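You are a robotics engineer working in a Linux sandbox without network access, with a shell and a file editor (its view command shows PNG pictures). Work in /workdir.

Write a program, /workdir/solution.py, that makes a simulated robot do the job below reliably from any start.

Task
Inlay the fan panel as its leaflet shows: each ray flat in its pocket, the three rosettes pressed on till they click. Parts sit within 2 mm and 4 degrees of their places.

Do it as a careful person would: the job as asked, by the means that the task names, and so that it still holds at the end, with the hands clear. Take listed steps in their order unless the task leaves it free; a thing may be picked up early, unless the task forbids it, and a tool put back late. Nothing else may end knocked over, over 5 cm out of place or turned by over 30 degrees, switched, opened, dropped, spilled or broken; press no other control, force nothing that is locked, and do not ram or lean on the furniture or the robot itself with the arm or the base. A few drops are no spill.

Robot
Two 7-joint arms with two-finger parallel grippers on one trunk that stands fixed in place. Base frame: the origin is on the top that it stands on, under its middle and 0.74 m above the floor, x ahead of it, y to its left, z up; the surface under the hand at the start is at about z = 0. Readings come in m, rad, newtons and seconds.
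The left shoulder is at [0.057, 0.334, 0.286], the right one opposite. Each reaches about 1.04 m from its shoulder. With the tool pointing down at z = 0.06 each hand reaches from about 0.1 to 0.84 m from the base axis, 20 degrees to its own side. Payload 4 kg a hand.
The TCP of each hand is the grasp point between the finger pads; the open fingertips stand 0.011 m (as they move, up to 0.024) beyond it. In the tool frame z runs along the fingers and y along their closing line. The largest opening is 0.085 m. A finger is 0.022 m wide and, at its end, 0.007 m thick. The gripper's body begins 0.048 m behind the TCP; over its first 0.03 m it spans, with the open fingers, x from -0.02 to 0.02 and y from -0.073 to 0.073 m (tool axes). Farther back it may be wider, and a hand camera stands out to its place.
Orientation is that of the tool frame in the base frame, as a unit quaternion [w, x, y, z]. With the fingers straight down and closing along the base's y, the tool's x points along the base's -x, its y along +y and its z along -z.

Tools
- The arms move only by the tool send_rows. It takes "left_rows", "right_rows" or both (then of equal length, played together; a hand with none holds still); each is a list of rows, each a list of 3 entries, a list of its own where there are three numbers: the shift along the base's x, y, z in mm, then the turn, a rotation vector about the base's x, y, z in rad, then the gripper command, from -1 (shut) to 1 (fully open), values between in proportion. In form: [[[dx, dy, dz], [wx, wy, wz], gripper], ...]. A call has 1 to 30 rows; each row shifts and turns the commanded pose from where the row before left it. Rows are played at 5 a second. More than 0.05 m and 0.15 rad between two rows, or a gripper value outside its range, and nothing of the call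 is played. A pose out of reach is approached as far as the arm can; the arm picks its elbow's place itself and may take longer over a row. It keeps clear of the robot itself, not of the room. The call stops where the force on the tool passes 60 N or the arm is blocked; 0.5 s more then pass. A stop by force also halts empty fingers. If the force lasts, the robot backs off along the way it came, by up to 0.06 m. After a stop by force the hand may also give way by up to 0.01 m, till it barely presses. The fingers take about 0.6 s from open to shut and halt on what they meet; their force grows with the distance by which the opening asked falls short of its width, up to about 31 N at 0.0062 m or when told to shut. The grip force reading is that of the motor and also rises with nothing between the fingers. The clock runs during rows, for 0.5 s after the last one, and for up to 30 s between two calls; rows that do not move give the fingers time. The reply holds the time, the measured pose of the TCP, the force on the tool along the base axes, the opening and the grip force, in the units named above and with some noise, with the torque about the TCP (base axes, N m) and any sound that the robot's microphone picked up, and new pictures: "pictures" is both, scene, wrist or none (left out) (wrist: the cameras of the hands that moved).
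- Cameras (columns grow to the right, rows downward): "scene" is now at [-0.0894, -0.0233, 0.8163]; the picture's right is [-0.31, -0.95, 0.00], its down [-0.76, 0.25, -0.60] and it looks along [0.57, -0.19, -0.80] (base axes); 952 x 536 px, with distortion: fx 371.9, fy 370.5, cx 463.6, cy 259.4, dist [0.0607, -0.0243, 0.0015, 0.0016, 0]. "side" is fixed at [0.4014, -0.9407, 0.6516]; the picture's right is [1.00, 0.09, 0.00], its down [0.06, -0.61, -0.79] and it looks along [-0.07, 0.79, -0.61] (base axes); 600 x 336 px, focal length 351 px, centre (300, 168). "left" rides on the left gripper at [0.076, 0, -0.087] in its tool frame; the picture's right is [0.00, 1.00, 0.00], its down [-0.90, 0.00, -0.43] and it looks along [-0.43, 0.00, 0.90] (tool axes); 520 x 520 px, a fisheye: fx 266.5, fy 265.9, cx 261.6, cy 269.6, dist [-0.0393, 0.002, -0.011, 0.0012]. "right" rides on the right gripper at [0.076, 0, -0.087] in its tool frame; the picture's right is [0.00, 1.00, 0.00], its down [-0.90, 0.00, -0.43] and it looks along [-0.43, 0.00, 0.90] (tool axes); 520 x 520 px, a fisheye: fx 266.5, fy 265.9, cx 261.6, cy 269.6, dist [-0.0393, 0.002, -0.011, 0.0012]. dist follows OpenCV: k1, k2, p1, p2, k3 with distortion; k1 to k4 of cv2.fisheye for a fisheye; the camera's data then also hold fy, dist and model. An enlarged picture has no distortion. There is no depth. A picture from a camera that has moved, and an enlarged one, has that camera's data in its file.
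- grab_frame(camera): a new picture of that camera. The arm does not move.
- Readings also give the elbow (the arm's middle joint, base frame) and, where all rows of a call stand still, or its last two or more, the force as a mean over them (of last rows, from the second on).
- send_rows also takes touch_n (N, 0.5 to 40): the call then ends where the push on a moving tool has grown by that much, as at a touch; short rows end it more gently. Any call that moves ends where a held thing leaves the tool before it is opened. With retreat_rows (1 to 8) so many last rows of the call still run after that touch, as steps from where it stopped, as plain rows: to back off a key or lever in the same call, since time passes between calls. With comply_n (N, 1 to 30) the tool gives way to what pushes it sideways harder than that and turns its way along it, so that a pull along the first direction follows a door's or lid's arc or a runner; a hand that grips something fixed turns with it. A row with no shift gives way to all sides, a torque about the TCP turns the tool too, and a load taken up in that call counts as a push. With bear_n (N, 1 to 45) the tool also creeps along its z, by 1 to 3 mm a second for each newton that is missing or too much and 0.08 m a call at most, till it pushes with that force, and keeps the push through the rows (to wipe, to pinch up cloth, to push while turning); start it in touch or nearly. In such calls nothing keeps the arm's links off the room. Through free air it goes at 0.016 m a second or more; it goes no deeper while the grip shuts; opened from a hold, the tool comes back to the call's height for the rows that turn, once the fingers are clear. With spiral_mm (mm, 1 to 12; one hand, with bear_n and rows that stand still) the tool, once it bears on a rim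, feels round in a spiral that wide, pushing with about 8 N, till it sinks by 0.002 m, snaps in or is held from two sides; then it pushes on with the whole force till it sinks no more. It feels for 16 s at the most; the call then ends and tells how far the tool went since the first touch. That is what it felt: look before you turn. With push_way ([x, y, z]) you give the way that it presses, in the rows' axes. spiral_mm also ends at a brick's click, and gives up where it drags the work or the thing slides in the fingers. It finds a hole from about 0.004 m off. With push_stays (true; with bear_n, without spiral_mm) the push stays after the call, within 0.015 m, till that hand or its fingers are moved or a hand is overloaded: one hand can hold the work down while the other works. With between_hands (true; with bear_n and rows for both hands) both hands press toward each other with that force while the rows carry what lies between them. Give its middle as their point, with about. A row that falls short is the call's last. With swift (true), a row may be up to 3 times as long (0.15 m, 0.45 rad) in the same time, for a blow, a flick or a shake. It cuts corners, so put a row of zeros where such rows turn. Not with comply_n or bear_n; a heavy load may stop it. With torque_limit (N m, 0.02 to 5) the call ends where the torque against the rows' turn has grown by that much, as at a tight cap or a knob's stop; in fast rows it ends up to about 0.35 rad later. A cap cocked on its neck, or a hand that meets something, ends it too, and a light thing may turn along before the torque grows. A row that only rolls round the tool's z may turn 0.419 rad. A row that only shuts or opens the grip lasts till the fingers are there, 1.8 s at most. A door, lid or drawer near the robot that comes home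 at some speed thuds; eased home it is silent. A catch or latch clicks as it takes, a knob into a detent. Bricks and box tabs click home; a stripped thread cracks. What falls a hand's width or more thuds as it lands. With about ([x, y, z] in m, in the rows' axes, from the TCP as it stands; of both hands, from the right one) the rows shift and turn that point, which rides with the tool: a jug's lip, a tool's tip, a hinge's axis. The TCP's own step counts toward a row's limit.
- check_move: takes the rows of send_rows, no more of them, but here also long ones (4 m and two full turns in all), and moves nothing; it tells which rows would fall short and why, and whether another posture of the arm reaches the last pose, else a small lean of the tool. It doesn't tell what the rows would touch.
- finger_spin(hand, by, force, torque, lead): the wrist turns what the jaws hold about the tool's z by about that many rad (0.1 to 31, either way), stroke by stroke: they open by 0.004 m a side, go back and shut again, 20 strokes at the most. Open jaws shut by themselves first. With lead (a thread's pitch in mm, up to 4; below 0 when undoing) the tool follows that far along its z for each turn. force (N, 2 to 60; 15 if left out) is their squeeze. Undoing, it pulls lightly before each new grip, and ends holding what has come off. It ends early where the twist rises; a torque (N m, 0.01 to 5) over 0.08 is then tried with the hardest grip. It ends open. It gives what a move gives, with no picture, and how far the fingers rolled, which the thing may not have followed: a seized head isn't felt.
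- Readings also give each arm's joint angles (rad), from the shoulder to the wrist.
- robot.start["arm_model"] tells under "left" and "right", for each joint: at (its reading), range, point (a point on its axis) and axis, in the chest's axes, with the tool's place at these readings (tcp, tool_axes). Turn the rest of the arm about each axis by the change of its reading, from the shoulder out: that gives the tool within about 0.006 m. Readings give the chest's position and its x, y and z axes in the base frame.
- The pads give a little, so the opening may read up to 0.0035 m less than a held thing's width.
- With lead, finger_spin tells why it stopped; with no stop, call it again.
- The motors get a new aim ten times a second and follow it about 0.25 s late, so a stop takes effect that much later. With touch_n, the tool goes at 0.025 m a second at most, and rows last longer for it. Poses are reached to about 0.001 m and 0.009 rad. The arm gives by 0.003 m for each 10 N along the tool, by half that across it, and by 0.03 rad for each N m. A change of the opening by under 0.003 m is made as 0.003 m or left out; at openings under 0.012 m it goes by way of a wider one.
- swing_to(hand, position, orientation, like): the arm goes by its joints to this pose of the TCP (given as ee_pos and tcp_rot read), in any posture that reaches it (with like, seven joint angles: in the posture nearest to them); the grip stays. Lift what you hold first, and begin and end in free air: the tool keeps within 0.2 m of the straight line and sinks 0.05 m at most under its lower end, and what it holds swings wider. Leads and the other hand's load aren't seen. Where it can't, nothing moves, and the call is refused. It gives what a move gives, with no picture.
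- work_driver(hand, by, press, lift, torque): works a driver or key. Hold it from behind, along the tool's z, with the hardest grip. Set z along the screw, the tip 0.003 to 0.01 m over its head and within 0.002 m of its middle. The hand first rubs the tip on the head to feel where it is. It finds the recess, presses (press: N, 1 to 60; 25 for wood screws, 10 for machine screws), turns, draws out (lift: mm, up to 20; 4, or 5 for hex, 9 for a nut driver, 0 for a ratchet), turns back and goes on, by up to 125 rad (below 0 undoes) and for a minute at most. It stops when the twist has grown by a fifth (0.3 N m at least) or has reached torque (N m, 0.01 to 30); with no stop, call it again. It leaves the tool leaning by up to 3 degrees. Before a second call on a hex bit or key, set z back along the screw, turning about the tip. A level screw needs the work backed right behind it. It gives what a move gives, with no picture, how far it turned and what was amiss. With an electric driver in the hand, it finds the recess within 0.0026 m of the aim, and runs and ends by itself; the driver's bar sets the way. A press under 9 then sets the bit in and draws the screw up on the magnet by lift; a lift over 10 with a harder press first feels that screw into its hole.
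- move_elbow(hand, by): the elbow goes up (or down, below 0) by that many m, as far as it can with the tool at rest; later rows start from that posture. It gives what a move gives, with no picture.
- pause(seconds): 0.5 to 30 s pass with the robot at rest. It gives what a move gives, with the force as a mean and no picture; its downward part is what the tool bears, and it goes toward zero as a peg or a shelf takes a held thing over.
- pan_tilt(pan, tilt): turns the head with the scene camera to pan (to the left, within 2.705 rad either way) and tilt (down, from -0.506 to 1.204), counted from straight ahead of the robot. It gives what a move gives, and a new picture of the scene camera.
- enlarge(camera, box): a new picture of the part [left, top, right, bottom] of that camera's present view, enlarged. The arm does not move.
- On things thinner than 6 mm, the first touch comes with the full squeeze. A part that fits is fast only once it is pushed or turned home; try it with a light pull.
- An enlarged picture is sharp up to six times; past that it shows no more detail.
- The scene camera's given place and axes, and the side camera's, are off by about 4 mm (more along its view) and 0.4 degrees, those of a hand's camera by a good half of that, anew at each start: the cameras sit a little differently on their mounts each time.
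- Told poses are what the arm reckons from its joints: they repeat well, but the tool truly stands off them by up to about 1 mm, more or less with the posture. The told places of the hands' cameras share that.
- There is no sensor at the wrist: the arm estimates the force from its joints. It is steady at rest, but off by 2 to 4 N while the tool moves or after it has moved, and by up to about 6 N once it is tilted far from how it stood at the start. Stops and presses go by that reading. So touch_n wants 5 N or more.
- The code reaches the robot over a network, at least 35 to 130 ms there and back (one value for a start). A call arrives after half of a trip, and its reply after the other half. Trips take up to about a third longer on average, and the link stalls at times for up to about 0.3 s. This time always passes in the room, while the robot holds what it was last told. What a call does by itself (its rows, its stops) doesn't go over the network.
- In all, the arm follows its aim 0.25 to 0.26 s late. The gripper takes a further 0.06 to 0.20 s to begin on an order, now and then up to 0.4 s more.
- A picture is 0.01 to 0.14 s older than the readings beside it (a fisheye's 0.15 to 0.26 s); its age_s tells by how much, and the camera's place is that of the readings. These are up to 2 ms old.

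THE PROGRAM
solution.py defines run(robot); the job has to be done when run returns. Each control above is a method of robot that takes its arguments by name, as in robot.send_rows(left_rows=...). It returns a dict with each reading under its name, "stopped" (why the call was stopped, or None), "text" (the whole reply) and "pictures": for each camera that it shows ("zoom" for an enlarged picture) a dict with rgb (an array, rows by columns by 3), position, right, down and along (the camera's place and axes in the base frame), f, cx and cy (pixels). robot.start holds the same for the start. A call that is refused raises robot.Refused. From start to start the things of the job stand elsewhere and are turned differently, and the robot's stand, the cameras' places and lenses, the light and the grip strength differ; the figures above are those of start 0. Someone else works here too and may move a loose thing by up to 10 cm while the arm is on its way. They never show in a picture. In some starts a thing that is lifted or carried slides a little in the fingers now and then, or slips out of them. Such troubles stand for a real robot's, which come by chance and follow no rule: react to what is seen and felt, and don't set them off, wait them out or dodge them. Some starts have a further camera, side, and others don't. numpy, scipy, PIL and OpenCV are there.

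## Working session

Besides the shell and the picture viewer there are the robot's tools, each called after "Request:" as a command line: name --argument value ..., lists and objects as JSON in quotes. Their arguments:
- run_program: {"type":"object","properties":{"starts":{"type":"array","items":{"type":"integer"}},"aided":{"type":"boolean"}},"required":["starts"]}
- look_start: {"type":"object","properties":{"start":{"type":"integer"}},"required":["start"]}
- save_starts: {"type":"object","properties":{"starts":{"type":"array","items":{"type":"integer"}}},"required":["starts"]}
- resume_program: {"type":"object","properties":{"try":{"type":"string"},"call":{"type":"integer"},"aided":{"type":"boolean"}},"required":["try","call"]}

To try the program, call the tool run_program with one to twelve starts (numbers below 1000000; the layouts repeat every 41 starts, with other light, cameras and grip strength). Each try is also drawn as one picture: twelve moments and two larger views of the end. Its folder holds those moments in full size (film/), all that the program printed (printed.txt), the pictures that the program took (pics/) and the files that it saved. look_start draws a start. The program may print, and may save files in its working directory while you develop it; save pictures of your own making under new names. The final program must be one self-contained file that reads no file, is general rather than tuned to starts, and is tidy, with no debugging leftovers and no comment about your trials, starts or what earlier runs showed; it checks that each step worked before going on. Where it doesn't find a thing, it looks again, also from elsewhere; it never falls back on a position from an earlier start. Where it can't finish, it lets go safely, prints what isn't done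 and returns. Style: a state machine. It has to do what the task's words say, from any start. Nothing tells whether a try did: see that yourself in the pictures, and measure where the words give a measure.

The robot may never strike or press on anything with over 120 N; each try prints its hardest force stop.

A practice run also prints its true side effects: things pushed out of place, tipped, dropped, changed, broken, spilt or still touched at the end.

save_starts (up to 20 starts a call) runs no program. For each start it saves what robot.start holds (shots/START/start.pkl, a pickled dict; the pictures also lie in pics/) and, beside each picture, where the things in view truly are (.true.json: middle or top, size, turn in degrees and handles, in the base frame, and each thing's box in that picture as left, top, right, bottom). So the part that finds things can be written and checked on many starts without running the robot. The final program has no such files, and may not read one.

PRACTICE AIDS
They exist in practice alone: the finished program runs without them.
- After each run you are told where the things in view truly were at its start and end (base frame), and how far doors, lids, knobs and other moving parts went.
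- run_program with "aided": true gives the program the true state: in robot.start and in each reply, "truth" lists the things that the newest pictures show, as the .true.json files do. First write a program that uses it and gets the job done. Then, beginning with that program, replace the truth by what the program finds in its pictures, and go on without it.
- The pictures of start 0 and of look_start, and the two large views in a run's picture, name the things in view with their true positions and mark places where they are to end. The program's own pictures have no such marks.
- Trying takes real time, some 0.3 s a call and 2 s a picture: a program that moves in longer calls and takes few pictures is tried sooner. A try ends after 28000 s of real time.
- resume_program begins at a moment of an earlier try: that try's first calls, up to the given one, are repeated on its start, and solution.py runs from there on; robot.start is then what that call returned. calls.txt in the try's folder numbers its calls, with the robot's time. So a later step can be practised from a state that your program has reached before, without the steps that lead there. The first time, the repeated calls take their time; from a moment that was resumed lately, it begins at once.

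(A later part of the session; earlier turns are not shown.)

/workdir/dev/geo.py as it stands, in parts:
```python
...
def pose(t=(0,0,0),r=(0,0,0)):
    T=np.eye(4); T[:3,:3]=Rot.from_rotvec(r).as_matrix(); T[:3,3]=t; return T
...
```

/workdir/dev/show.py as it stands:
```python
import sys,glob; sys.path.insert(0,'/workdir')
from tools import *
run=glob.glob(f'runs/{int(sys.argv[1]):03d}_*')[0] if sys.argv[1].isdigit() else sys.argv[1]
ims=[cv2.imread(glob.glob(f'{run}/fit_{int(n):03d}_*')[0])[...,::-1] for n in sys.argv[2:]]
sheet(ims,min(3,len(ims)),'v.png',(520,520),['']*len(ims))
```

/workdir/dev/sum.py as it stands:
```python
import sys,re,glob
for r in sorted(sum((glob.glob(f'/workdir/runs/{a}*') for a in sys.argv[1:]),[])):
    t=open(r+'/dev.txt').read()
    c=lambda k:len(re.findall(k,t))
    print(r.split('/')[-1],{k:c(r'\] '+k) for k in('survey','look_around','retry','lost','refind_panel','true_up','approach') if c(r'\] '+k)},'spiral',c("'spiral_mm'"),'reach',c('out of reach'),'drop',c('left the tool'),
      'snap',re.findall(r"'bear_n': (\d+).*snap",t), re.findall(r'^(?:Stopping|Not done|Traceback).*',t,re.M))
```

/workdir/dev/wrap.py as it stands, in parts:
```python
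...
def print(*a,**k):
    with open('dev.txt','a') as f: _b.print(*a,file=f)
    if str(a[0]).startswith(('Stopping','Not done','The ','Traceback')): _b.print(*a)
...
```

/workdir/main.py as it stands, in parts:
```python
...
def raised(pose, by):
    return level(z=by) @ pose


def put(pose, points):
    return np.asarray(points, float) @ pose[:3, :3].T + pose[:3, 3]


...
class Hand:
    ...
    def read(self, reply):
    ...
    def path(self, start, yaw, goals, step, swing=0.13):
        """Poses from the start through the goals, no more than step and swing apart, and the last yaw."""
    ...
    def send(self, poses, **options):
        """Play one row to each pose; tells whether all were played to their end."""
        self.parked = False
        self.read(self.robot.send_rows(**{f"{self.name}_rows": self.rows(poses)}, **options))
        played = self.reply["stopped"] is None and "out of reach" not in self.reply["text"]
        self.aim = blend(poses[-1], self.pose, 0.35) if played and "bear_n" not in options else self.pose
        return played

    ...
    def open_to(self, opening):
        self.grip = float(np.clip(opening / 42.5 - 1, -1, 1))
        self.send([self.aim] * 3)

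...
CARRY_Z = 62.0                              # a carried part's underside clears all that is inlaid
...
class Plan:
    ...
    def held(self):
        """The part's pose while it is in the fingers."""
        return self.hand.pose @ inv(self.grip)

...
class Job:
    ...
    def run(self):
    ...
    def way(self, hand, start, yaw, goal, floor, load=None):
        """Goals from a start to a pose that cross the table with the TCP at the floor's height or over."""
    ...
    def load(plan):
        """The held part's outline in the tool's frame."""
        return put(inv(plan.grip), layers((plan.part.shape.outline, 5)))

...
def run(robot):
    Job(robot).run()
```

```bash
cd /workdir && cat dev/d.sh; dev/d.sh 027_start1 200
```

```text
#!/bin/sh
# usage: d.sh RUN  -> filtered dev log
grep -v "^left_\|^right_\|^t:\|^chest\|^head" runs/$1/dev.txt | sed 's/stopped in row \([0-9]*\) ([a-z]* hand): /r\1 /; s/the force on the tool changed by as much as was asked.*now [a-z ]*/touch /' | cut -c1-${2:-190}
[75 c45] lay_in 
      move True [ 0.3 -0.1  0.3] [ 0.  -0.1  0.2] 
    send r {'touch_n': 10} -> r4 touch [234.1 -39.2  64.2] F [ 1.3 -1.1  1.7] {}
      move False [ 0.4 -0.1  7.4] [ 0.  -0.1  0.2] ('to', array([234., -39.,  57.]), [0.728, 0.534, -0.396, 2.185, 0.429, 0.485, 0.059])
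      move True [ 0.2 -0.4  0.6] [ 0.1  0.1 -0.2] 
[81 c49] press_flat 
      move True [-0.5  0.5  0. ] [ 0.1 -0.  -0. ] 
    send r {'touch_n': 6} -> r3 touch [236.8 -56.   74.1] F [ 0.  -1.1  0.9] {}
      move False [ 0.1  0.7 12. ] [ 0.  -0.1 -0. ] ('to', array([237., -57.,  62.]), [0.677, 0.492, -0.414, 2.217, 0.407, 0.494, 0.086])
      move True [-0.4 -1.1 -0.3] [-0.1  0.4 -0. ] 
[84 c52] tick_off 
[84 c52] choose 
[90 c55] approach left walnut ray in pocket 9 cost 20 from [237. -56.  20.] lean 0
        truth-est [-0.5 -0.2  1.1] yaw 87.0 tilt 0
    #0 ray sup 0.85 moved [0.4, 3.0, 6.4, -1.2, -0.0, 1.3] at [233.7 -55.8  26.4] yaw 87.2 tilt 1.2 w 37.5
        truth-est [-0.1 -0.2  0.1] yaw 87.0 tilt 0
    #1 ray sup 0.88 moved [-0.1, 0.4, 1.0, 0.1, 0.6, -0.0] at [233.3 -55.9  27.4] yaw 87.1 tilt 1.2 w 37.5
      tone walnut [-0.65  0.01 -0.34]
[97 c60] grasp 
    send l {'touch_n': 8} -> None [233.6 -37.2  63.4] F [ 2.  -0.3  0.5] {}
        truth-est [-0.2 -0.4  0.7] yaw 87.0 tilt 0
    #2 ray sup 0.95 moved [-0.1, -0.1, -0.5, 0.0, 0.1, 0.1] at [233.4 -55.8  26.8] yaw 87.1 tilt 1.1 w 19.7
[101 c64] carry 
        truth-est [ 0.3 -0.9  0.4] yaw 86.0 tilt 1
    #3 ray sup 0.96 moved [0.2, 0.2, -0.3, 0.0, -0.2, 0.0] at [236.8 -56.1  62.1] yaw 86.2 tilt 0.3 w 19.7
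[103 c66] align 
    #4 panel sup 0.98 [229.7, -154.6, -0.2, -0.1, 0.0, -84.3]
        truth-est [ 0.1 -0.6 -0. ] yaw 86.0 tilt 1
    #5 ray sup 0.87 moved [-0.0, -0.6, 0.2, 0.0, 0.1, -0.1] at [237.9 -55.4  30.5] yaw 85.5 tilt 0.2 w 19.7
    #6 panel sup 0.93 [229.8, -154.4, -0.2, -0.1, 0.0, -84.3]
[104 c70] lay_in 
      move True [0.3 0.1 0.1] [-0.1 -0.1 -0.1] 
    send l {'touch_n': 10} -> None [238.5 -37.3  56.9] F [ 0.4 -0.4  2.5] {}
      move True [-0.2 -0.1  0.4] [-0.1 -0.1 -0.1] 
      move True [-0.2  0.1 -0. ] [0. 0. 0.] 
[110 c74] press_flat 
      move True [-0.1 -0.2 -0.2] [-0.1 -0.1 -0.1] 
    send l {'touch_n': 6} -> r5 touch [237.5 -54.8  66.9] F [ 0.8 -0.4 -0.8] {}
      move False [0.2 0.3 5.2] [-0.1 -0.1 -0.1] ('to', array([237., -55.,  62.]), [0.81, 0.667, -0.476, 1.901, 0.468, 0.681, 0.08])
      move True [ 0.2 -0.4 -0.1] [ 0.   0.3 -0.1] 
[113 c77] tick_off 
Stopping: probe done
Not done: walnut ray in pocket 1, lime ray in pocket 2, cherry ray in pocket 3, lime ray in pocket 4, walnut ray in pocket 5, lime ray in pocket 6, cherry ray in pocket 7, lime ray in pocket 8, large 
PANEL [229.7, -154.6, -0.2, -0.1, 0.0, -84.3]
```

```bash
cd /workdir && cat > dev/p_drop.py <<'EOF'

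def _probe(job):
    rng=np.random.default_rng(int(abs(job.hands[0].pose[0,3])*10))
    carry=job.carry; done=set()
    def dropping():
        plan=job.plan; hand=plan.hand
        if plan.place.name in done: return carry()
        done.add(plan.place.name)
        home=plan.home(job.panel); goal=raised(home,CARRY_Z-home[2,3])@plan.grip
        goals=job.way(hand,hand.pose,hand.yaw,goal,min(max(hand.pose[2,3],goal[2,3]),130),job.load(plan))
        poses=hand.path(hand.aim,hand.yaw,goals,35)[0]
        k=int(rng.integers(2,len(poses)+1)); poses=poses[:k]
        if len(poses)>20: hand.send(poses[:-3]); poses=poses[-3:]
        rows=hand.rows(poses+[poses[-1]]*2)
        for r in rows[-4:]: r[2]=0.0
        hand.read(job.robot.send_rows(**{hand.name+'_rows':rows})); hand.aim=hand.pose
        hand.open_to(0)
        print('DROP',plan.place.name,'at',plan.held[:3,3].round(),'in panel',put(inv(job.panel),plan.held[:3,3]).round())
        return job.lost
    job.carry=dropping
    job.run()
EOF
cat main.py dev/wrap.py dev/p_drop.py > solution.py && python3 -c "import solution"
```

```text
(no output)
```

Request:
run_program --starts '[7,18]' --aided true

```text
start 7: the program ran to its end; ended at 432 s after 312 calls; force stops 0; side effects: none; picture: runs/028_start7/film.png
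truly, at the start (base frame, m): fan panel middle [0.322, -0.146, 0.021], turned -90.0 degrees; walnut ray middle [0.355, 0.14, 0.021], turned -90.0 degrees; lime ray middle [0.218, -0.413, 0.021], turned -84.0 degrees; cherry ray middle [0.235, 0.14, 0.021], turned -90.0 degrees; lime ray middle [0.415, 0.14, 0.021], turned 90.0 degrees; walnut ray middle [0.42, -0.521, 0.021], turned 2.0 degrees; lime ray middle [0.571, -0.482, 0.012], turned -155.0 degrees; cherry ray middle [0.315, -0.433, 0.021], turned -90.0 degrees; lime ray middle [0.295, 0.14, 0.021], turned 90.0 degrees; walnut ray middle [0.518, 0.171, 0.021], turned 139.0 degrees; large rosette middle [0.254, -0.598, 0.02], turned -85.0 degrees; small rosette middle [0.255, 0.26, 0.02], turned -90.0 degrees; small rosette middle [0.378, 0.259, 0.02], turned 145.0 degrees; ray board middle [0.355, 0.185, 0.005], turned -90.0 degrees; fan panel leaflet middle [0.62, -0.15, 0.133], turned -90.0 degrees; duster middle [0.557, 0.392, 0.018], its own corners [[0.616, 0.449, 0.003], [0.659, 0.372, 0.007], [0.42, 0.34, 0.001], [0.588, 0.465, 0.009]], 31% lying open
truly, at the end (base frame, m): fan panel middle [0.322, -0.146, 0.021], turned -90.0 degrees; walnut ray middle [0.279, -0.244, 0.032], turned -80.0 degrees; lime ray middle [0.218, -0.413, 0.021], turned -84.0 degrees; cherry ray middle [0.269, 0.054, 0.017], turned -11.0 degrees; lime ray middle [0.415, 0.14, 0.021], turned 90.0 degrees; walnut ray middle [0.361, -0.145, 0.032], turned 0.0 degrees; lime ray middle [0.571, -0.482, 0.012], turned -155.0 degrees; cherry ray middle [0.337, -0.21, 0.032], turned -40.0 degrees; lime ray middle [0.295, 0.14, 0.021], turned 90.0 degrees; walnut ray middle [0.278, -0.048, 0.032], turned 80.0 degrees; large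 rosette middle [0.254, -0.598, 0.02], turned -85.0 degrees; small rosette middle [0.255, 0.26, 0.02], turned -90.0 degrees; small rosette middle [0.378, 0.259, 0.02], turned 145.0 degrees; rosette board middle [0.355, -0.485, 0.005], turned -90.0 degrees; orange t-shirt middle [0.291, 0.427, 0.043], its own corners (two of the hem, then the upper outer ends) [[0.3, 0.333, 0.004], [0.274, 0.437, 0.002], [0.419, 0.347, 0.011], [0.225, 0.362, 0.001]], the middle of its top edge [0.324, 0.537, 0.004], 12% lying open; duster middle [0.557, 0.392, 0.018], its own corners [[0.616, 0.449, 0.003], [0.659, 0.372, 0.007], [0.42, 0.34, 0.001], [0.588, 0.465, 0.009]], 31% lying open
Stopping: no part for the cherry ray in pocket 7 is in sight and in reach
Not done: lime ray in pocket 2, lime ray in pocket 4, lime ray in pocket 6, cherry ray in pocket 7, lime ray in pocket 8, large rosette, right small rosette, left small rosette

start 18: the program ran to its end; ended at 4332 s after 4129 calls; force stops 0; side effects: none; picture: runs/028_start18/film.png
truly, at the start (base frame, m): fan panel middle [0.313, -0.001, 0.021], turned -89.0 degrees; walnut ray middle [0.355, 0.29, 0.021], turned -90.0 degrees; lime ray middle [0.245, -0.283, 0.021], turned 90.0 degrees; cherry ray middle [0.235, 0.29, 0.021], turned -90.0 degrees; lime ray middle [0.415, 0.29, 0.021], turned 90.0 degrees; walnut ray middle [0.382, -0.413, 0.021], turned 96.0 degrees; lime ray middle [0.497, -0.313, 0.021], turned -95.0 degrees; cherry ray middle [0.315, -0.283, 0.021], turned -90.0 degrees; lime ray middle [0.295, 0.29, 0.021], turned 90.0 degrees; walnut ray middle [0.475, 0.29, 0.021], turned -90.0 degrees; large rosette middle [0.208, -0.431, 0.02], turned 160.0 degrees; small rosette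 middle [0.255, 0.41, 0.02], turned -90.0 degrees; small rosette middle [0.345, 0.41, 0.02], turned -90.0 degrees; ray board middle [0.355, 0.335, 0.005], turned -90.0 degrees; duster middle [0.557, 0.542, 0.018], its own corners [[0.616, 0.599, 0.003], [0.658, 0.522, 0.007], [0.42, 0.49, 0.001], [0.587, 0.615, 0.009]], 31% lying open; fan panel leaflet middle [0.625, 0.081, 0.133], turned -90.0 degrees
truly, at the end (base frame, m): fan panel middle [0.286, 0.025, 0.021], turned -81.0 degrees; walnut ray middle [0.258, -0.079, 0.032], turned -70.0 degrees; lime ray middle [0.292, -0.003, 0.043], turned -6.0 degrees; cherry ray middle [0.311, -0.036, 0.032], turned -31.0 degrees; lime ray middle [0.26, 0.108, 0.032], turned 69.0 degrees; walnut ray middle [0.226, 0.114, 0.032], turned 89.0 degrees; lime ray middle [0.288, -0.062, 0.032], turned -50.0 degrees; cherry ray middle [0.29, 0.09, 0.032], turned 49.0 degrees; lime ray middle [0.312, 0.069, 0.032], turned 37.0 degrees; walnut ray middle [0.324, 0.031, 0.032], turned 9.0 degrees; large rosette middle [0.208, -0.431, 0.02], turned 160.0 degrees; small rosette middle [0.255, 0.41, 0.02], turned -90.0 degrees; small rosette middle [0.345, 0.41, 0.02], turned -90.0 degrees; orange t-shirt middle [0.291, 0.577, 0.043], its own corners (two of the hem, then the upper outer ends) [[0.3, 0.483, 0.004], [0.274, 0.587, 0.002], [0.419, 0.497, 0.011], [0.225, 0.512, 0.001]], the middle of its top edge [0.324, 0.687, 0.004], 12% lying open; duster middle [0.557, 0.542, 0.018], its own corners [[0.616, 0.599, 0.003], [0.658, 0.522, 0.007], [0.42, 0.49, 0.001], [0.587, 0.615, 0.009]], 31% lying open; ray board middle [0.355, 0.335, 0.005], turned -90.0 degrees
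Not done: lime ray in pocket 4, lime ray in pocket 6, large rosette, right small rosette, left small rosette
```

```bash
cd /workdir && grep -n "DROP" runs/028_start7/dev.txt runs/028_start18/dev.txt; dev/d.sh 028_start7 170 | sed -n '/DROP cherry ray in pocket 7/,$p' | head -70
```

```text
runs/028_start7/dev.txt:28:DROP walnut ray in pocket 9 at [385.  47.  62.] in panel [-192.  125.   62.]
runs/028_start7/dev.txt:82:DROP walnut ray in pocket 5 at [ 387. -316.   61.] in panel [171. 125.  61.]
runs/028_start7/dev.txt:127:DROP walnut ray in pocket 1 at [321. -20.  62.] in panel [-126.   62.   62.]
runs/028_start7/dev.txt:172:DROP cherry ray in pocket 3 at [ 327. -304.   62.] in panel [159.  65.  62.]
runs/028_start7/dev.txt:217:DROP cherry ray in pocket 7 at [266.  59.  62.] in panel [-204.    6.   62.]
runs/028_start18/dev.txt:28:DROP walnut ray in pocket 1 at [332. 193.  62.] in panel [-195.   83.   62.]
runs/028_start18/dev.txt:73:DROP walnut ray in pocket 9 at [285.  29.  62.] in panel [-30.  33.  62.]
runs/028_start18/dev.txt:118:DROP walnut ray in pocket 5 at [433. 204.  63.] in panel [-205.  183.   63.]
runs/028_start18/dev.txt:163:DROP cherry ray in pocket 7 at [ 314. -282.   62.] in panel [282.  60.  62.]
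runs/028_start18/dev.txt:208:DROP cherry ray in pocket 3 at [236. 291.  62.] in panel [-292.  -13.   62.]
runs/028_start18/dev.txt:253:DROP lime ray in pocket 8 at [365. 203.  62.] in panel [-202.  114.   62.]
runs/028_start18/dev.txt:298:DROP lime ray in pocket 2 at [ 346. -137.   62.] in panel [137.  93.  62.]
runs/028_start18/dev.txt:343:DROP lime ray in pocket 4 at [341. -13.  62.] in panel [13. 88. 62.]
runs/028_start18/dev.txt:1891:DROP lime ray in pocket 6 at [330. -15.  61.] in panel [15. 77. 60.]
DROP cherry ray in pocket 7 at [266.  59.  62.] in panel [-204.    6.   62.]
[269 c206] lost 
[269 c206] look_around 
    #62 parts [('lr', 416, 143, 0.84), ('lr', 295, 143, 1.0), ('ws', 378, 261, 0.95)]
[270 c208] choose 
[270 c208] survey leaflet [ 523.76 -152.74    0.  ]
    #63 parts [('lr', 417, 139, 0.74), ('lr', 296, 140, 1.0), ('ws', 379, 260, 0.92), ('ws', 254, 261, 0.98)]
    #64 parts [('lr', 415, 140, 0.99), ('lr', 294, 140, 0.79), ('ws', 254, 261, 0.95), ('ws', 378, 260, 0.97)]
    #65 parts [('lr', 216, -412, 1.0), ('lr', 562, -480, 0.74), ('cl', 252, -599, 0.99)]
    #66 parts [('lr', 566, -482, 0.81), ('cl', 251, -599, 1.0)]
[289 c220] choose 
[289 c220] survey leaflet [ 523.76 -152.74    0.  ]
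    #67 parts [('lr', 217, -414, 0.79)]
    #68 parts []
    #69 parts [('lr', 565, -484, 0.78), ('cl', 251, -599, 1.0)]
    #70 parts [('lr', 562, -483, 0.82), ('lr', 217, -409, 0.8), ('cl', 253, -598, 1.0)]
    #71 parts [('lr', 217, -412, 0.99), ('cl', 254, -600, 1.0)]
    #72 parts [('lr', 295, 144, 1.0), ('lr', 416, 138, 0.85)]
    #73 parts [('lr', 415, 140, 0.97), ('lr', 295, 140, 0.78), ('cr', 266, 51, 0.71), ('ws', 377, 262, 0.89), ('ws', 254, 260, 0.89)]
    #74 parts [('lr', 414, 139, 0.98), ('lr', 294, 139, 0.97), ('ws', 254, 260, 0.89), ('ws', 377, 259, 0.98)]
    #75 parts [('lr', 296, 138, 0.97), ('ws', 379, 258, 0.98), ('ws', 255, 260, 0.99)]
    #76 parts [('lr', 295, 141, 0.76), ('lr', 414, 140, 0.79), ('ws', 255, 260, 0.94), ('ws', 378, 259, 0.97)]
[325 c244] choose 
[331 c247] approach left cherry ray in pocket 7 cost 2 from [266.  51.  11.] lean 8
        truth-est [-1.3  1.7 -7.3] yaw -11.0 tilt 136
    #77 ray sup 0.72 moved [1.9, -1.1, 2.3, -11.1, 3.0, 1.7] at [268.2  49.3  13.4] yaw -9.2 tilt 18.7 w 38.1
        truth-est [-1.7  0.6 -9.7] yaw -11.0 tilt 136
    #78 ray sup 0.48 moved [0.5, -1.5, 2.8, -9.3, -3.4, -1.3] at [269.1  48.5  16.5] yaw -9.1 tilt 26.5 w 38.1
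[338 c251] look_around 
    #79 parts [('lr', 297, 142, 0.96), ('ws', 379, 261, 0.96), ('ws', 255, 261, 0.91)]
[340 c253] choose 
[340 c253] survey leaflet [ 523.76 -152.74    0.  ]
    #80 parts [('lr', 416, 139, 0.71)]
    #81 parts [('lr', 296, 140, 0.82), ('lr', 415, 142, 0.86), ('cr', 260, 54, 0.75)]
    #82 parts [('lr', 414, 140, 0.99), ('lr', 296, 141, 0.86), ('ws', 254, 260, 0.87), ('ws', 377, 260, 0.95)]
    #83 parts [('lr', 415, 138, 0.73), ('lr', 295, 139, 0.98), ('ws', 379, 259, 0.97), ('ws', 254, 260, 0.99)]
    #84 parts [('lr', 297, 142, 0.99), ('lr', 416, 141, 0.74), ('ws', 380, 260, 0.95), ('ws', 255, 259, 0.94)]
    #85 parts []
    #86 parts [('lr', 568, -477, 0.86), ('lr', 218, -411, 0.95)]
    #87 parts [('lr', 566, -484, 0.74), ('cl', 251, -599, 1.0)]
    #88 parts [('lr', 562, -483, 0.8), ('cl', 253, -598, 1.0)]
    #89 parts [('lr', 216, -412, 0.99), ('cl', 253, -600, 0.99)]
[376 c277] choose 
[380 c280] approach left cherry ray in pocket 7 cost 1 from [260.  54.   7.] lean 8
        truth-est [-0.9  1.6 -9.7] yaw -11.0 tilt 136
    #90 ray sup 0.65 moved [9.6, -5.9, 8.4, -15.2, 4.7, 1.5] at [268.2  48.1  16.2] yaw -10.1 tilt 24.0 w 37.7
        truth-est [-1.1  1.5 -9.1] yaw -11.0 tilt 136
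    #91 ray sup 0.38 moved [0.0, 0.4, -0.5, 0.0, 0.8, 0.5] at [268.2  48.2  15.6] yaw -9.9 tilt 24.2 w 37.7
[387 c284] look_around 
    #92 parts [('lr', 296, 143, 0.83), ('ws', 255, 261, 0.91), ('ws', 379, 261, 0.95)]
[390 c286] choose 
[390 c286] survey leaflet [ 523.76 -152.74    0.  ]
    #93 parts [('lr', 416, 143, 0.92)]
    #94 parts [('lr', 297, 141, 0.96), ('lr', 416, 139, 0.91), ('ws', 255, 262, 0.85)]
    #95 parts [('lr', 416, 142, 0.73), ('lr', 297, 141, 0.85), ('ws', 377, 260, 0.95)]
    #96 parts [('lr', 295, 139, 0.97), ('lr', 414, 140, 0.88), ('ws', 378, 259, 0.96), ('ws', 254, 260, 0.97)]
    #97 parts [('lr', 416, 141, 0.81), ('lr', 295, 141, 1.0), ('ws', 378, 259, 0.92), ('ws', 255, 260, 0.88)]
    #98 parts [('lr', 219, -410, 0.87), ('lr', 564, -473, 0.78)]
    #99 parts [('lr', 570, -476, 0.9), ('lr', 218, -411, 0.92)]
    #100 parts [('lr', 570, -482, 1.0), ('lr', 218, -413, 0.82)]
    #101 parts [('lr', 217, -413, 0.79), ('cl', 252, -597, 1.0)]
    #102 parts [('lr', 217, -413, 0.87), ('cl', 253, -599, 1.0)]
[428 c310] choose 
[428 c310] survey leaflet [ 523.76 -152.74    0.  ]
Stopping: no part for the cherry ray in pocket 7 is in sight and in reach
Not done: lime ray in pocket 2, lime ray in pocket 4, lime ray in pocket 6, cherry ray in pocket 7, lime ray in pocket 8, large rosette, right small rosette, left small r
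PANEL [260.7, -145.8, -0.1, -0.1, -0.0, -89.7]
```

```bash
cd /workdir && dev/d.sh 028_start18 170 | sed -n '/DROP lime ray in pocket 4/,$p' | head -62; python3 dev/sum.py 028
```

```text
DROP lime ray in pocket 4 at [341. -13.  62.] in panel [13. 88. 62.]
[392 c316] lost 
[392 c316] look_around 
    #91 parts [('lr', 245, -281, 0.8), ('lr', 341, 32, 0.9)]
[393 c318] choose 
[401 c321] approach left lime ray in pocket 4 cost 23 from [341.  32.  30.] lean 6
        truth-est [-6.9  2.3 -1.4] yaw 27.0 tilt 136
    #92 ray sup 0.59 moved [4.8, 1.2, -6.2, 19.8, -2.8, -9.2] at [344.4  34.4  23.4] yaw 19.9 tilt 15.6 w 37.9
        truth-est [-6.5  2.7 -0.9] yaw 27.0 tilt 136
    #93 ray sup 0.59 moved [-0.0, -0.2, -0.4, 0.6, -1.9, 1.3] at [344.4  34.3  22.9] yaw 20.7 tilt 16.1 w 37.9
      tone lime [-0.11 -0.13 -0.22]
        truth-est [-6.2  2.5 -3.4] yaw 27.0 tilt 136
    #94 ray sup 0.64 moved [-0.6, 0.5, 2.3, -2.6, 2.0, -0.5] at [343.9  33.9  25.3] yaw 20.7 tilt 13.7 w 37.9
        truth-est [-3.8  5.3 -7.3] yaw 27.0 tilt 136
    #95 ray sup 0.61 moved [-3.8, 2.8, 4.6, 19.1, 1.1, 7.9] at [339.9  34.2  30.6] yaw 28.4 tilt 32.8 w 37.9
      tone lime [-0.1  -0.13 -0.24]
        truth-est [-3.4  7.4 -9.4] yaw 27.0 tilt 136
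    #96 ray sup 0.92 moved [-1.1, 2.0, 2.9, 11.0, -1.7, -0.2] at [338.9  33.8  34.1] yaw 27.2 tilt 43.8 w 37.9
        truth-est [-3.6  7.1 -9.2] yaw 27.0 tilt 136
    #97 ray sup 0.94 moved [0.4, -0.2, -0.2, -0.9, -0.4, 0.2] at [339.3  34.   33.8] yaw 27.1 tilt 42.9 w 37.9
      tone lime [-0.04 -0.13 -0.24]
[416 c336] grasp 
    send l {'touch_n': 8} -> None [366.7  19.4  63. ] F [1.3 3.1 5.6] {}
[424 c341] approach left lime ray in pocket 4 cost 2 from [339.  34.  34.] lean 43
        truth-est [-3.8  7.2 -7.9] yaw 27.0 tilt 136
    #98 ray sup 0.94 moved [0.5, -0.6, -0.9, 2.1, -2.0, 0.4] at [339.7  34.3  32.8] yaw 26.0 tilt 45.1 w 37.9
        truth-est [-3.9  6.9 -8.5] yaw 27.0 tilt 136
    #99 ray sup 0.96 moved [-0.2, -0.2, 0.3, -3.5, 2.0, -0.4] at [339.7  34.   32.9] yaw 27.0 tilt 41.6 w 37.9
      tone lime [-0.05 -0.12 -0.24]
[426 c346] grasp 
    send l {'touch_n': 8} -> None [366.8  20.2  62.7] F [1.5 2.5 7. ] {}
[434 c351] approach left lime ray in pocket 4 cost 2 from [340.  34.  33.] lean 42
        truth-est [-1.7  7.8 -6.5] yaw 26.0 tilt 136
    #100 ray sup 0.94 moved [-0.4, -0.1, -1.2, 6.5, -5.6, 1.1] at [339.   34.4  31.9] yaw 23.9 tilt 48.5 w 37.9
        truth-est [-3.4  7.7 -9.1] yaw 26.0 tilt 136
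    #101 ray sup 0.94 moved [0.9, 0.5, 2.1, -4.9, 5.2, -1.6] at [340.1  33.5  33.7] yaw 26.5 tilt 43.1 w 37.9
      tone lime [-0.09 -0.13 -0.23]
[437 c356] grasp 
    send l {'touch_n': 8} -> None [367.3  18.8  61.8] F [3.6 2.3 7.9] {}
[445 c361] approach left lime ray in pocket 4 cost 2 from [340.  33.  34.] lean 43
        truth-est [-3.   7.6 -8. ] yaw 27.0 tilt 136
    #102 ray sup 0.93 moved [0.0, -0.1, -0.9, 2.4, -2.0, 0.6] at [339.9  34.   33. ] yaw 25.6 tilt 45.6 w 37.9
        truth-est [-3.7  7.6 -9. ] yaw 27.0 tilt 136
    #103 ray sup 0.94 moved [0.3, 0.1, 0.8, -2.0, 1.9, -0.5] at [340.4  33.6  33.7] yaw 26.6 tilt 43.5 w 37.9
      tone lime [ 0.05 -0.13 -0.23]
[448 c366] grasp 
    send l {'touch_n': 8} -> None [367.5  18.7  62. ] F [3.2 1.8 7.2] {}
[455 c371] approach left lime ray in pocket 4 cost 2 from [340.  34.  34.] lean 44
        truth-est [-3.5  7.6 -8.1] yaw 27.0 tilt 136
    #104 ray sup 0.94 moved [0.1, -0.3, -0.7, 1.3, -1.7, 0.5] at [340.4  33.9  32.9] yaw 25.8 tilt 44.9 w 37.9
        truth-est [-4.1  7.9 -9.5] yaw 27.0 tilt 136
    #105 ray sup 0.95 moved [-0.0, 0.3, 1.3, -1.9, 2.4, -0.5] at [340.7  33.2  34. ] yaw 27.1 tilt 42.9 w 37.9
      tone lime [-0.05 -0.13 -0.24]
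[458 c376] grasp 
    send l {'touch_n': 8} -> None [367.7  19.1  62.6] F [1.4 3.5 6.8] {}
[466 c381] approach left lime ray in pocket 4 cost 2 from [341.  33.  34.] lean 43
        truth-est [-3.5  7.7 -8.3] yaw 26.0 tilt 136
    #106 ray sup 0.92 moved [0.9, -0.7, -0.8, 0.8, -2.2, -0.1] at [341.5  33.7  33. ] yaw 25.5 tilt 43.8 w 37.9
        truth-est [-3.9  7.8 -9.1] yaw 26.0 tilt 136
    #107 ray sup 0.94 moved [0.1, 0.2, 0.7, -0.8, 1.1, -0.2] at [341.7  33.4  33.6] yaw 26.1 tilt 42.9 w 37.9
      tone lime [-0.04 -0.12 -0.24]
[468 c386] grasp 
028_start18 {'survey': 3, 'look_around': 10, 'lost': 9, 'approach': 407} spiral 0 reach 3 drop 2 snap [] ['Not done: lime ray in pocket 4, lime ray in pocket 6, large rosette, right small rosette, left small rosette']
028_start7 {'survey': 6, 'look_around': 7, 'lost': 5, 'approach': 11} spiral 0 reach 0 drop 0 snap [] ['Stopping: no part for the cherry ray in pocket 7 is in sight and in reach', 'Not done: lime ray in pocket 2, lime ray in pocket 4, lime ray in pocket 6, cherry ray in pocket 7, lime ray in pocket 8, large rosette, right small rosette, left small rosette']
```

```bash
cd /workdir && python3 dev/show.py runs/028_start7 62 73 77 78
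```

```text
(no output)
```

View /workdir/v.png

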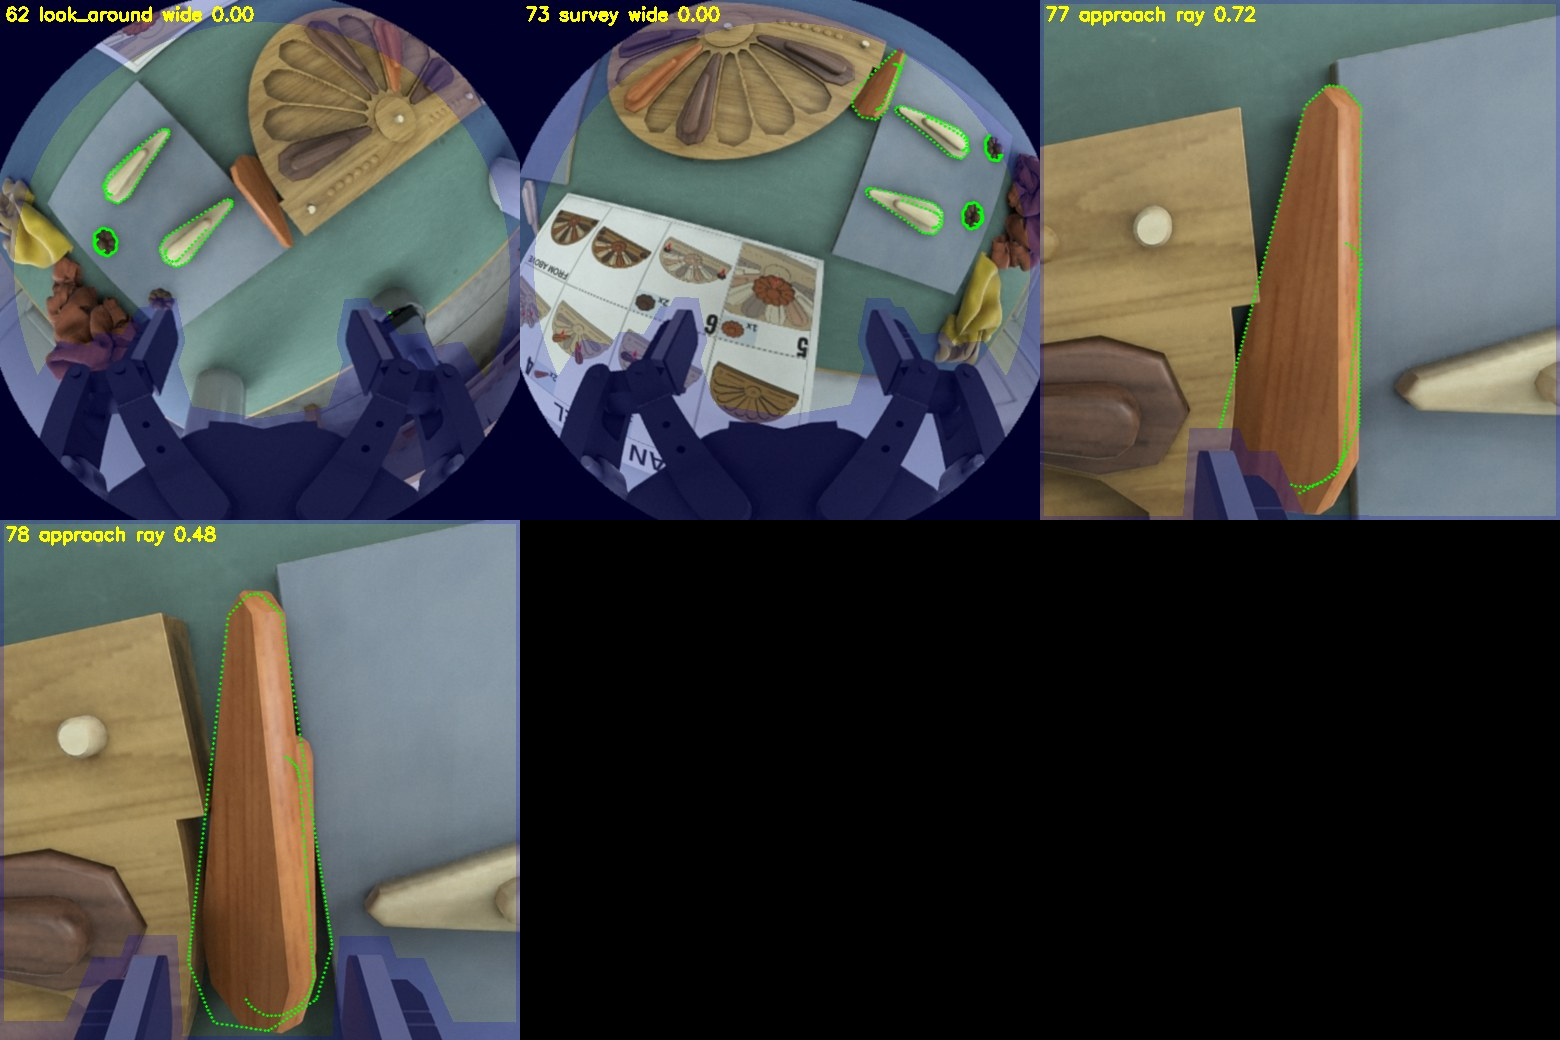

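```bash
cd /workdir && grep -l "left the tool" runs/*/dev.txt; for r in $(grep -l "left the tool" runs/*/dev.txt); do echo == $r; grep -B6 -A8 "left the tool" $r | cut -c1-200 | head -40; done 2>/dev/null | head -90
```

```text
runs/017_start5/dev.txt
runs/026_start34/dev.txt
runs/028_start18/dev.txt
== runs/017_start5/dev.txt
      tone cherry [-0.37  0.28  0.03]
[156] grasp 
    send r {'touch_n': 8} -> None [ 317.  -301.4   45.7] F [ 0.3 -1.4 -0.2] {}
        truth-est [-1.5  0.1  0.4] yaw -89.0 tilt 0
    #44 ray sup 0.99 moved [-0.1, 0.7, -0.1, 0.0, 0.1, 1.3] at [ 317.4 -283.     9.1] yaw -88.9 tilt 0.6 w 19.5
[161] carry 
    send r {} -> stopped in row 5 (right hand): the held thing left the tool; the commanded pose is now the measured one [ 331.4 -228.8   98. ] F [-0.7 -2.5  0.7] {}
      move False [ -38.6 -182.9   -0.8] [  0.3   0.4 -21. ] ('to', array([370., -46.,  99.]), [0.963, 0.41, 0.798, 2.32, -0.536, 0.604, 1.958])
[163] lost 
[163] look_around 
    #45 parts [('lr', 244, -284, 0.86), ('cr', 322, -294, 0.99), ('cl', 349, -421, 0.96)]
[165] choose 
[165] approach right cherry ray in pocket 7 cost 0 from [ 322. -294.    8.] lean 1
        truth-est [-1.5  0.   0. ] yaw -85.0 tilt 0
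    #46 ray sup 0.99 moved [-0.4, 1.8, 1.4, 1.1, -0.8, -0.1] at [ 323.5 -293.9    9.5] yaw -84.8 tilt 0.6 w 38.5
== runs/026_start34/dev.txt
      tone walnut [-0.63  0.03 -0.34]
[65 c35] grasp 
    send r {'touch_n': 8} -> None [ 342.2 -468.7   44.5] F [ 0.4  0.3 -2.7] {}
        truth-est [0.4 0.7 1. ] yaw -155.0 tilt 0
    #13 ray sup 0.92 moved [-1.0, 1.5, 0.7, 0.0, 0.1, -0.3] at [ 359.3 -461.7    8.5] yaw -154.7 tilt 1.1 w 19.7
[70 c39] carry 
    send r {} -> stopped in row 7 (right hand): the held thing left the tool; the commanded pose is now the measured one [ 337.3 -343.6   98.2] F [ 0.   0.  -0.8] {}
      move False [ 106.9 -183.2    0.4] [ -0.3   0.5 -44.6] ('to', array([ 230., -160.,   98.]), [-0.354, 0.353, -0.382, 2.318, 0.272, 0.524, 0.735])
[72 c40] lost 
[72 c40] look_around 
    #14 parts [('wr', 346, -398, 0.95), ('wr', 347, -395, 0.74), ('lr', 447, -357, 0.95), ('lr', 195, -334, 0.83), ('cr', 293, -335, 0.99), ('cl', 190, -505, 0.99)]
[73 c42] choose 
[73 c43] approach right walnut ray in pocket 1 cost 9 from [ 346. -398.    8.] lean 2
        truth-est [0.9 2.  0.7] yaw -134.0 tilt 0
    #15 ray sup 0.97 moved [0.9, 1.0, 0.4, -1.6, -0.8, 0.1] at [ 346.  -399.     8.8] yaw -133.5 tilt 0.3 w 38.3
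== runs/028_start18/dev.txt
    #606 ray sup 0.92 moved [-0.1, 0.3, -0.5, 2.8, -2.3, 0.4] at [344.6  43.   32.9] yaw 28.0 tilt 45.1 w 37.9
        truth-est [-4.3  7.2 -9.6] yaw 29.0 tilt 136
    #607 ray sup 0.93 moved [0.1, -0.0, 0.4, -2.1, 2.0, -0.5] at [344.8  42.8  33.1] yaw 29.1 tilt 42.9 w 37.9
      tone lime [-0.11 -0.11 -0.22]
[2830 c2696] grasp 
    send l {'touch_n': 8} -> None [371.9  30.   62.6] F [1.6 3.8 8.5] {}
    send l {} -> stopped in row 3 (left hand): the held thing left the tool; the commanded pose is now the measured one [370.9  29.9  59.5] F [0.9 4.4 0.9] {}
[2838 c2701] approach left lime ray in pocket 6 cost 0 from [345.  43.  33.] lean 43
        truth-est [-3.4  6.7 -8.6] yaw 29.0 tilt 136
    #608 ray sup 0.93 moved [-0.7, -0.2, -0.7, 2.2, -2.1, 0.3] at [344.1  42.7  32.5] yaw 27.8 tilt 45.2 w 37.9
        truth-est [-3.8  6.8 -9.6] yaw 29.0 tilt 136
    #609 ray sup 0.94 moved [0.1, 0.1, 0.9, -2.0, 1.8, -0.4] at [344.4  42.3  33.2] yaw 28.8 tilt 43.1 w 37.9
      tone lime [ 0.01 -0.12 -0.23]
[2841 c2706] grasp 
    send l {'touch_n': 8} -> None [372.   28.6  61.7] F [3.1 4.6 6.9] {}
--
    #812 ray sup 0.92 moved [-0.7, 0.8, -0.4, 2.9, -2.2, 0.5] at [324.5  60.   33.2] yaw 32.5 tilt 45.9 w 37.9
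        truth-est [-3.9  5.4 -8.7] yaw 34.0 tilt 136
    #813 ray sup 0.90 moved [0.6, -0.5, -0.8, -2.1, 1.4, -0.5] at [324.9  60.5  32.4] yaw 33.2 tilt 43.7 w 37.9
      tone lime [-0.03 -0.12 -0.22]
[3879 c3703] grasp 
    send l {'touch_n': 8} -> None [353.4  47.6  60.9] F [3.2 2.5 9. ] {}
    send l {} -> stopped in row 3 (left hand): the held thing left the tool; the commanded pose is now the measured one [352.4  48.7  57.9] F [1.5 3.8 2.3] {}
[3887 c3708] approach left lime ray in pocket 6 cost 0 from [325.  60.  32.] lean 44
        truth-est [-3.8  6.5 -8.4] yaw 34.0 tilt 136
    #814 ray sup 0.93 moved [-0.8, 0.6, -0.5, 1.6, -1.0, 0.9] at [323.9  60.7  32.4] yaw 33.1 tilt 45.4 w 37.9
        truth-est [-4.7  6.3 -9.5] yaw 34.0 tilt 136
    #815 ray sup 0.93 moved [0.4, 0.2, 1.0, -1.4, 2.2, -0.6] at [324.5  60.4  33.2] yaw 34.2 tilt 43.8 w 37.9
      tone lime [-0.04 -0.12 -0.23]
[3890 c3713] grasp 
    send l {'touch_n': 8} -> None [353.3  49.2  62.1] F [2.2 4.6 8.9] {}
```

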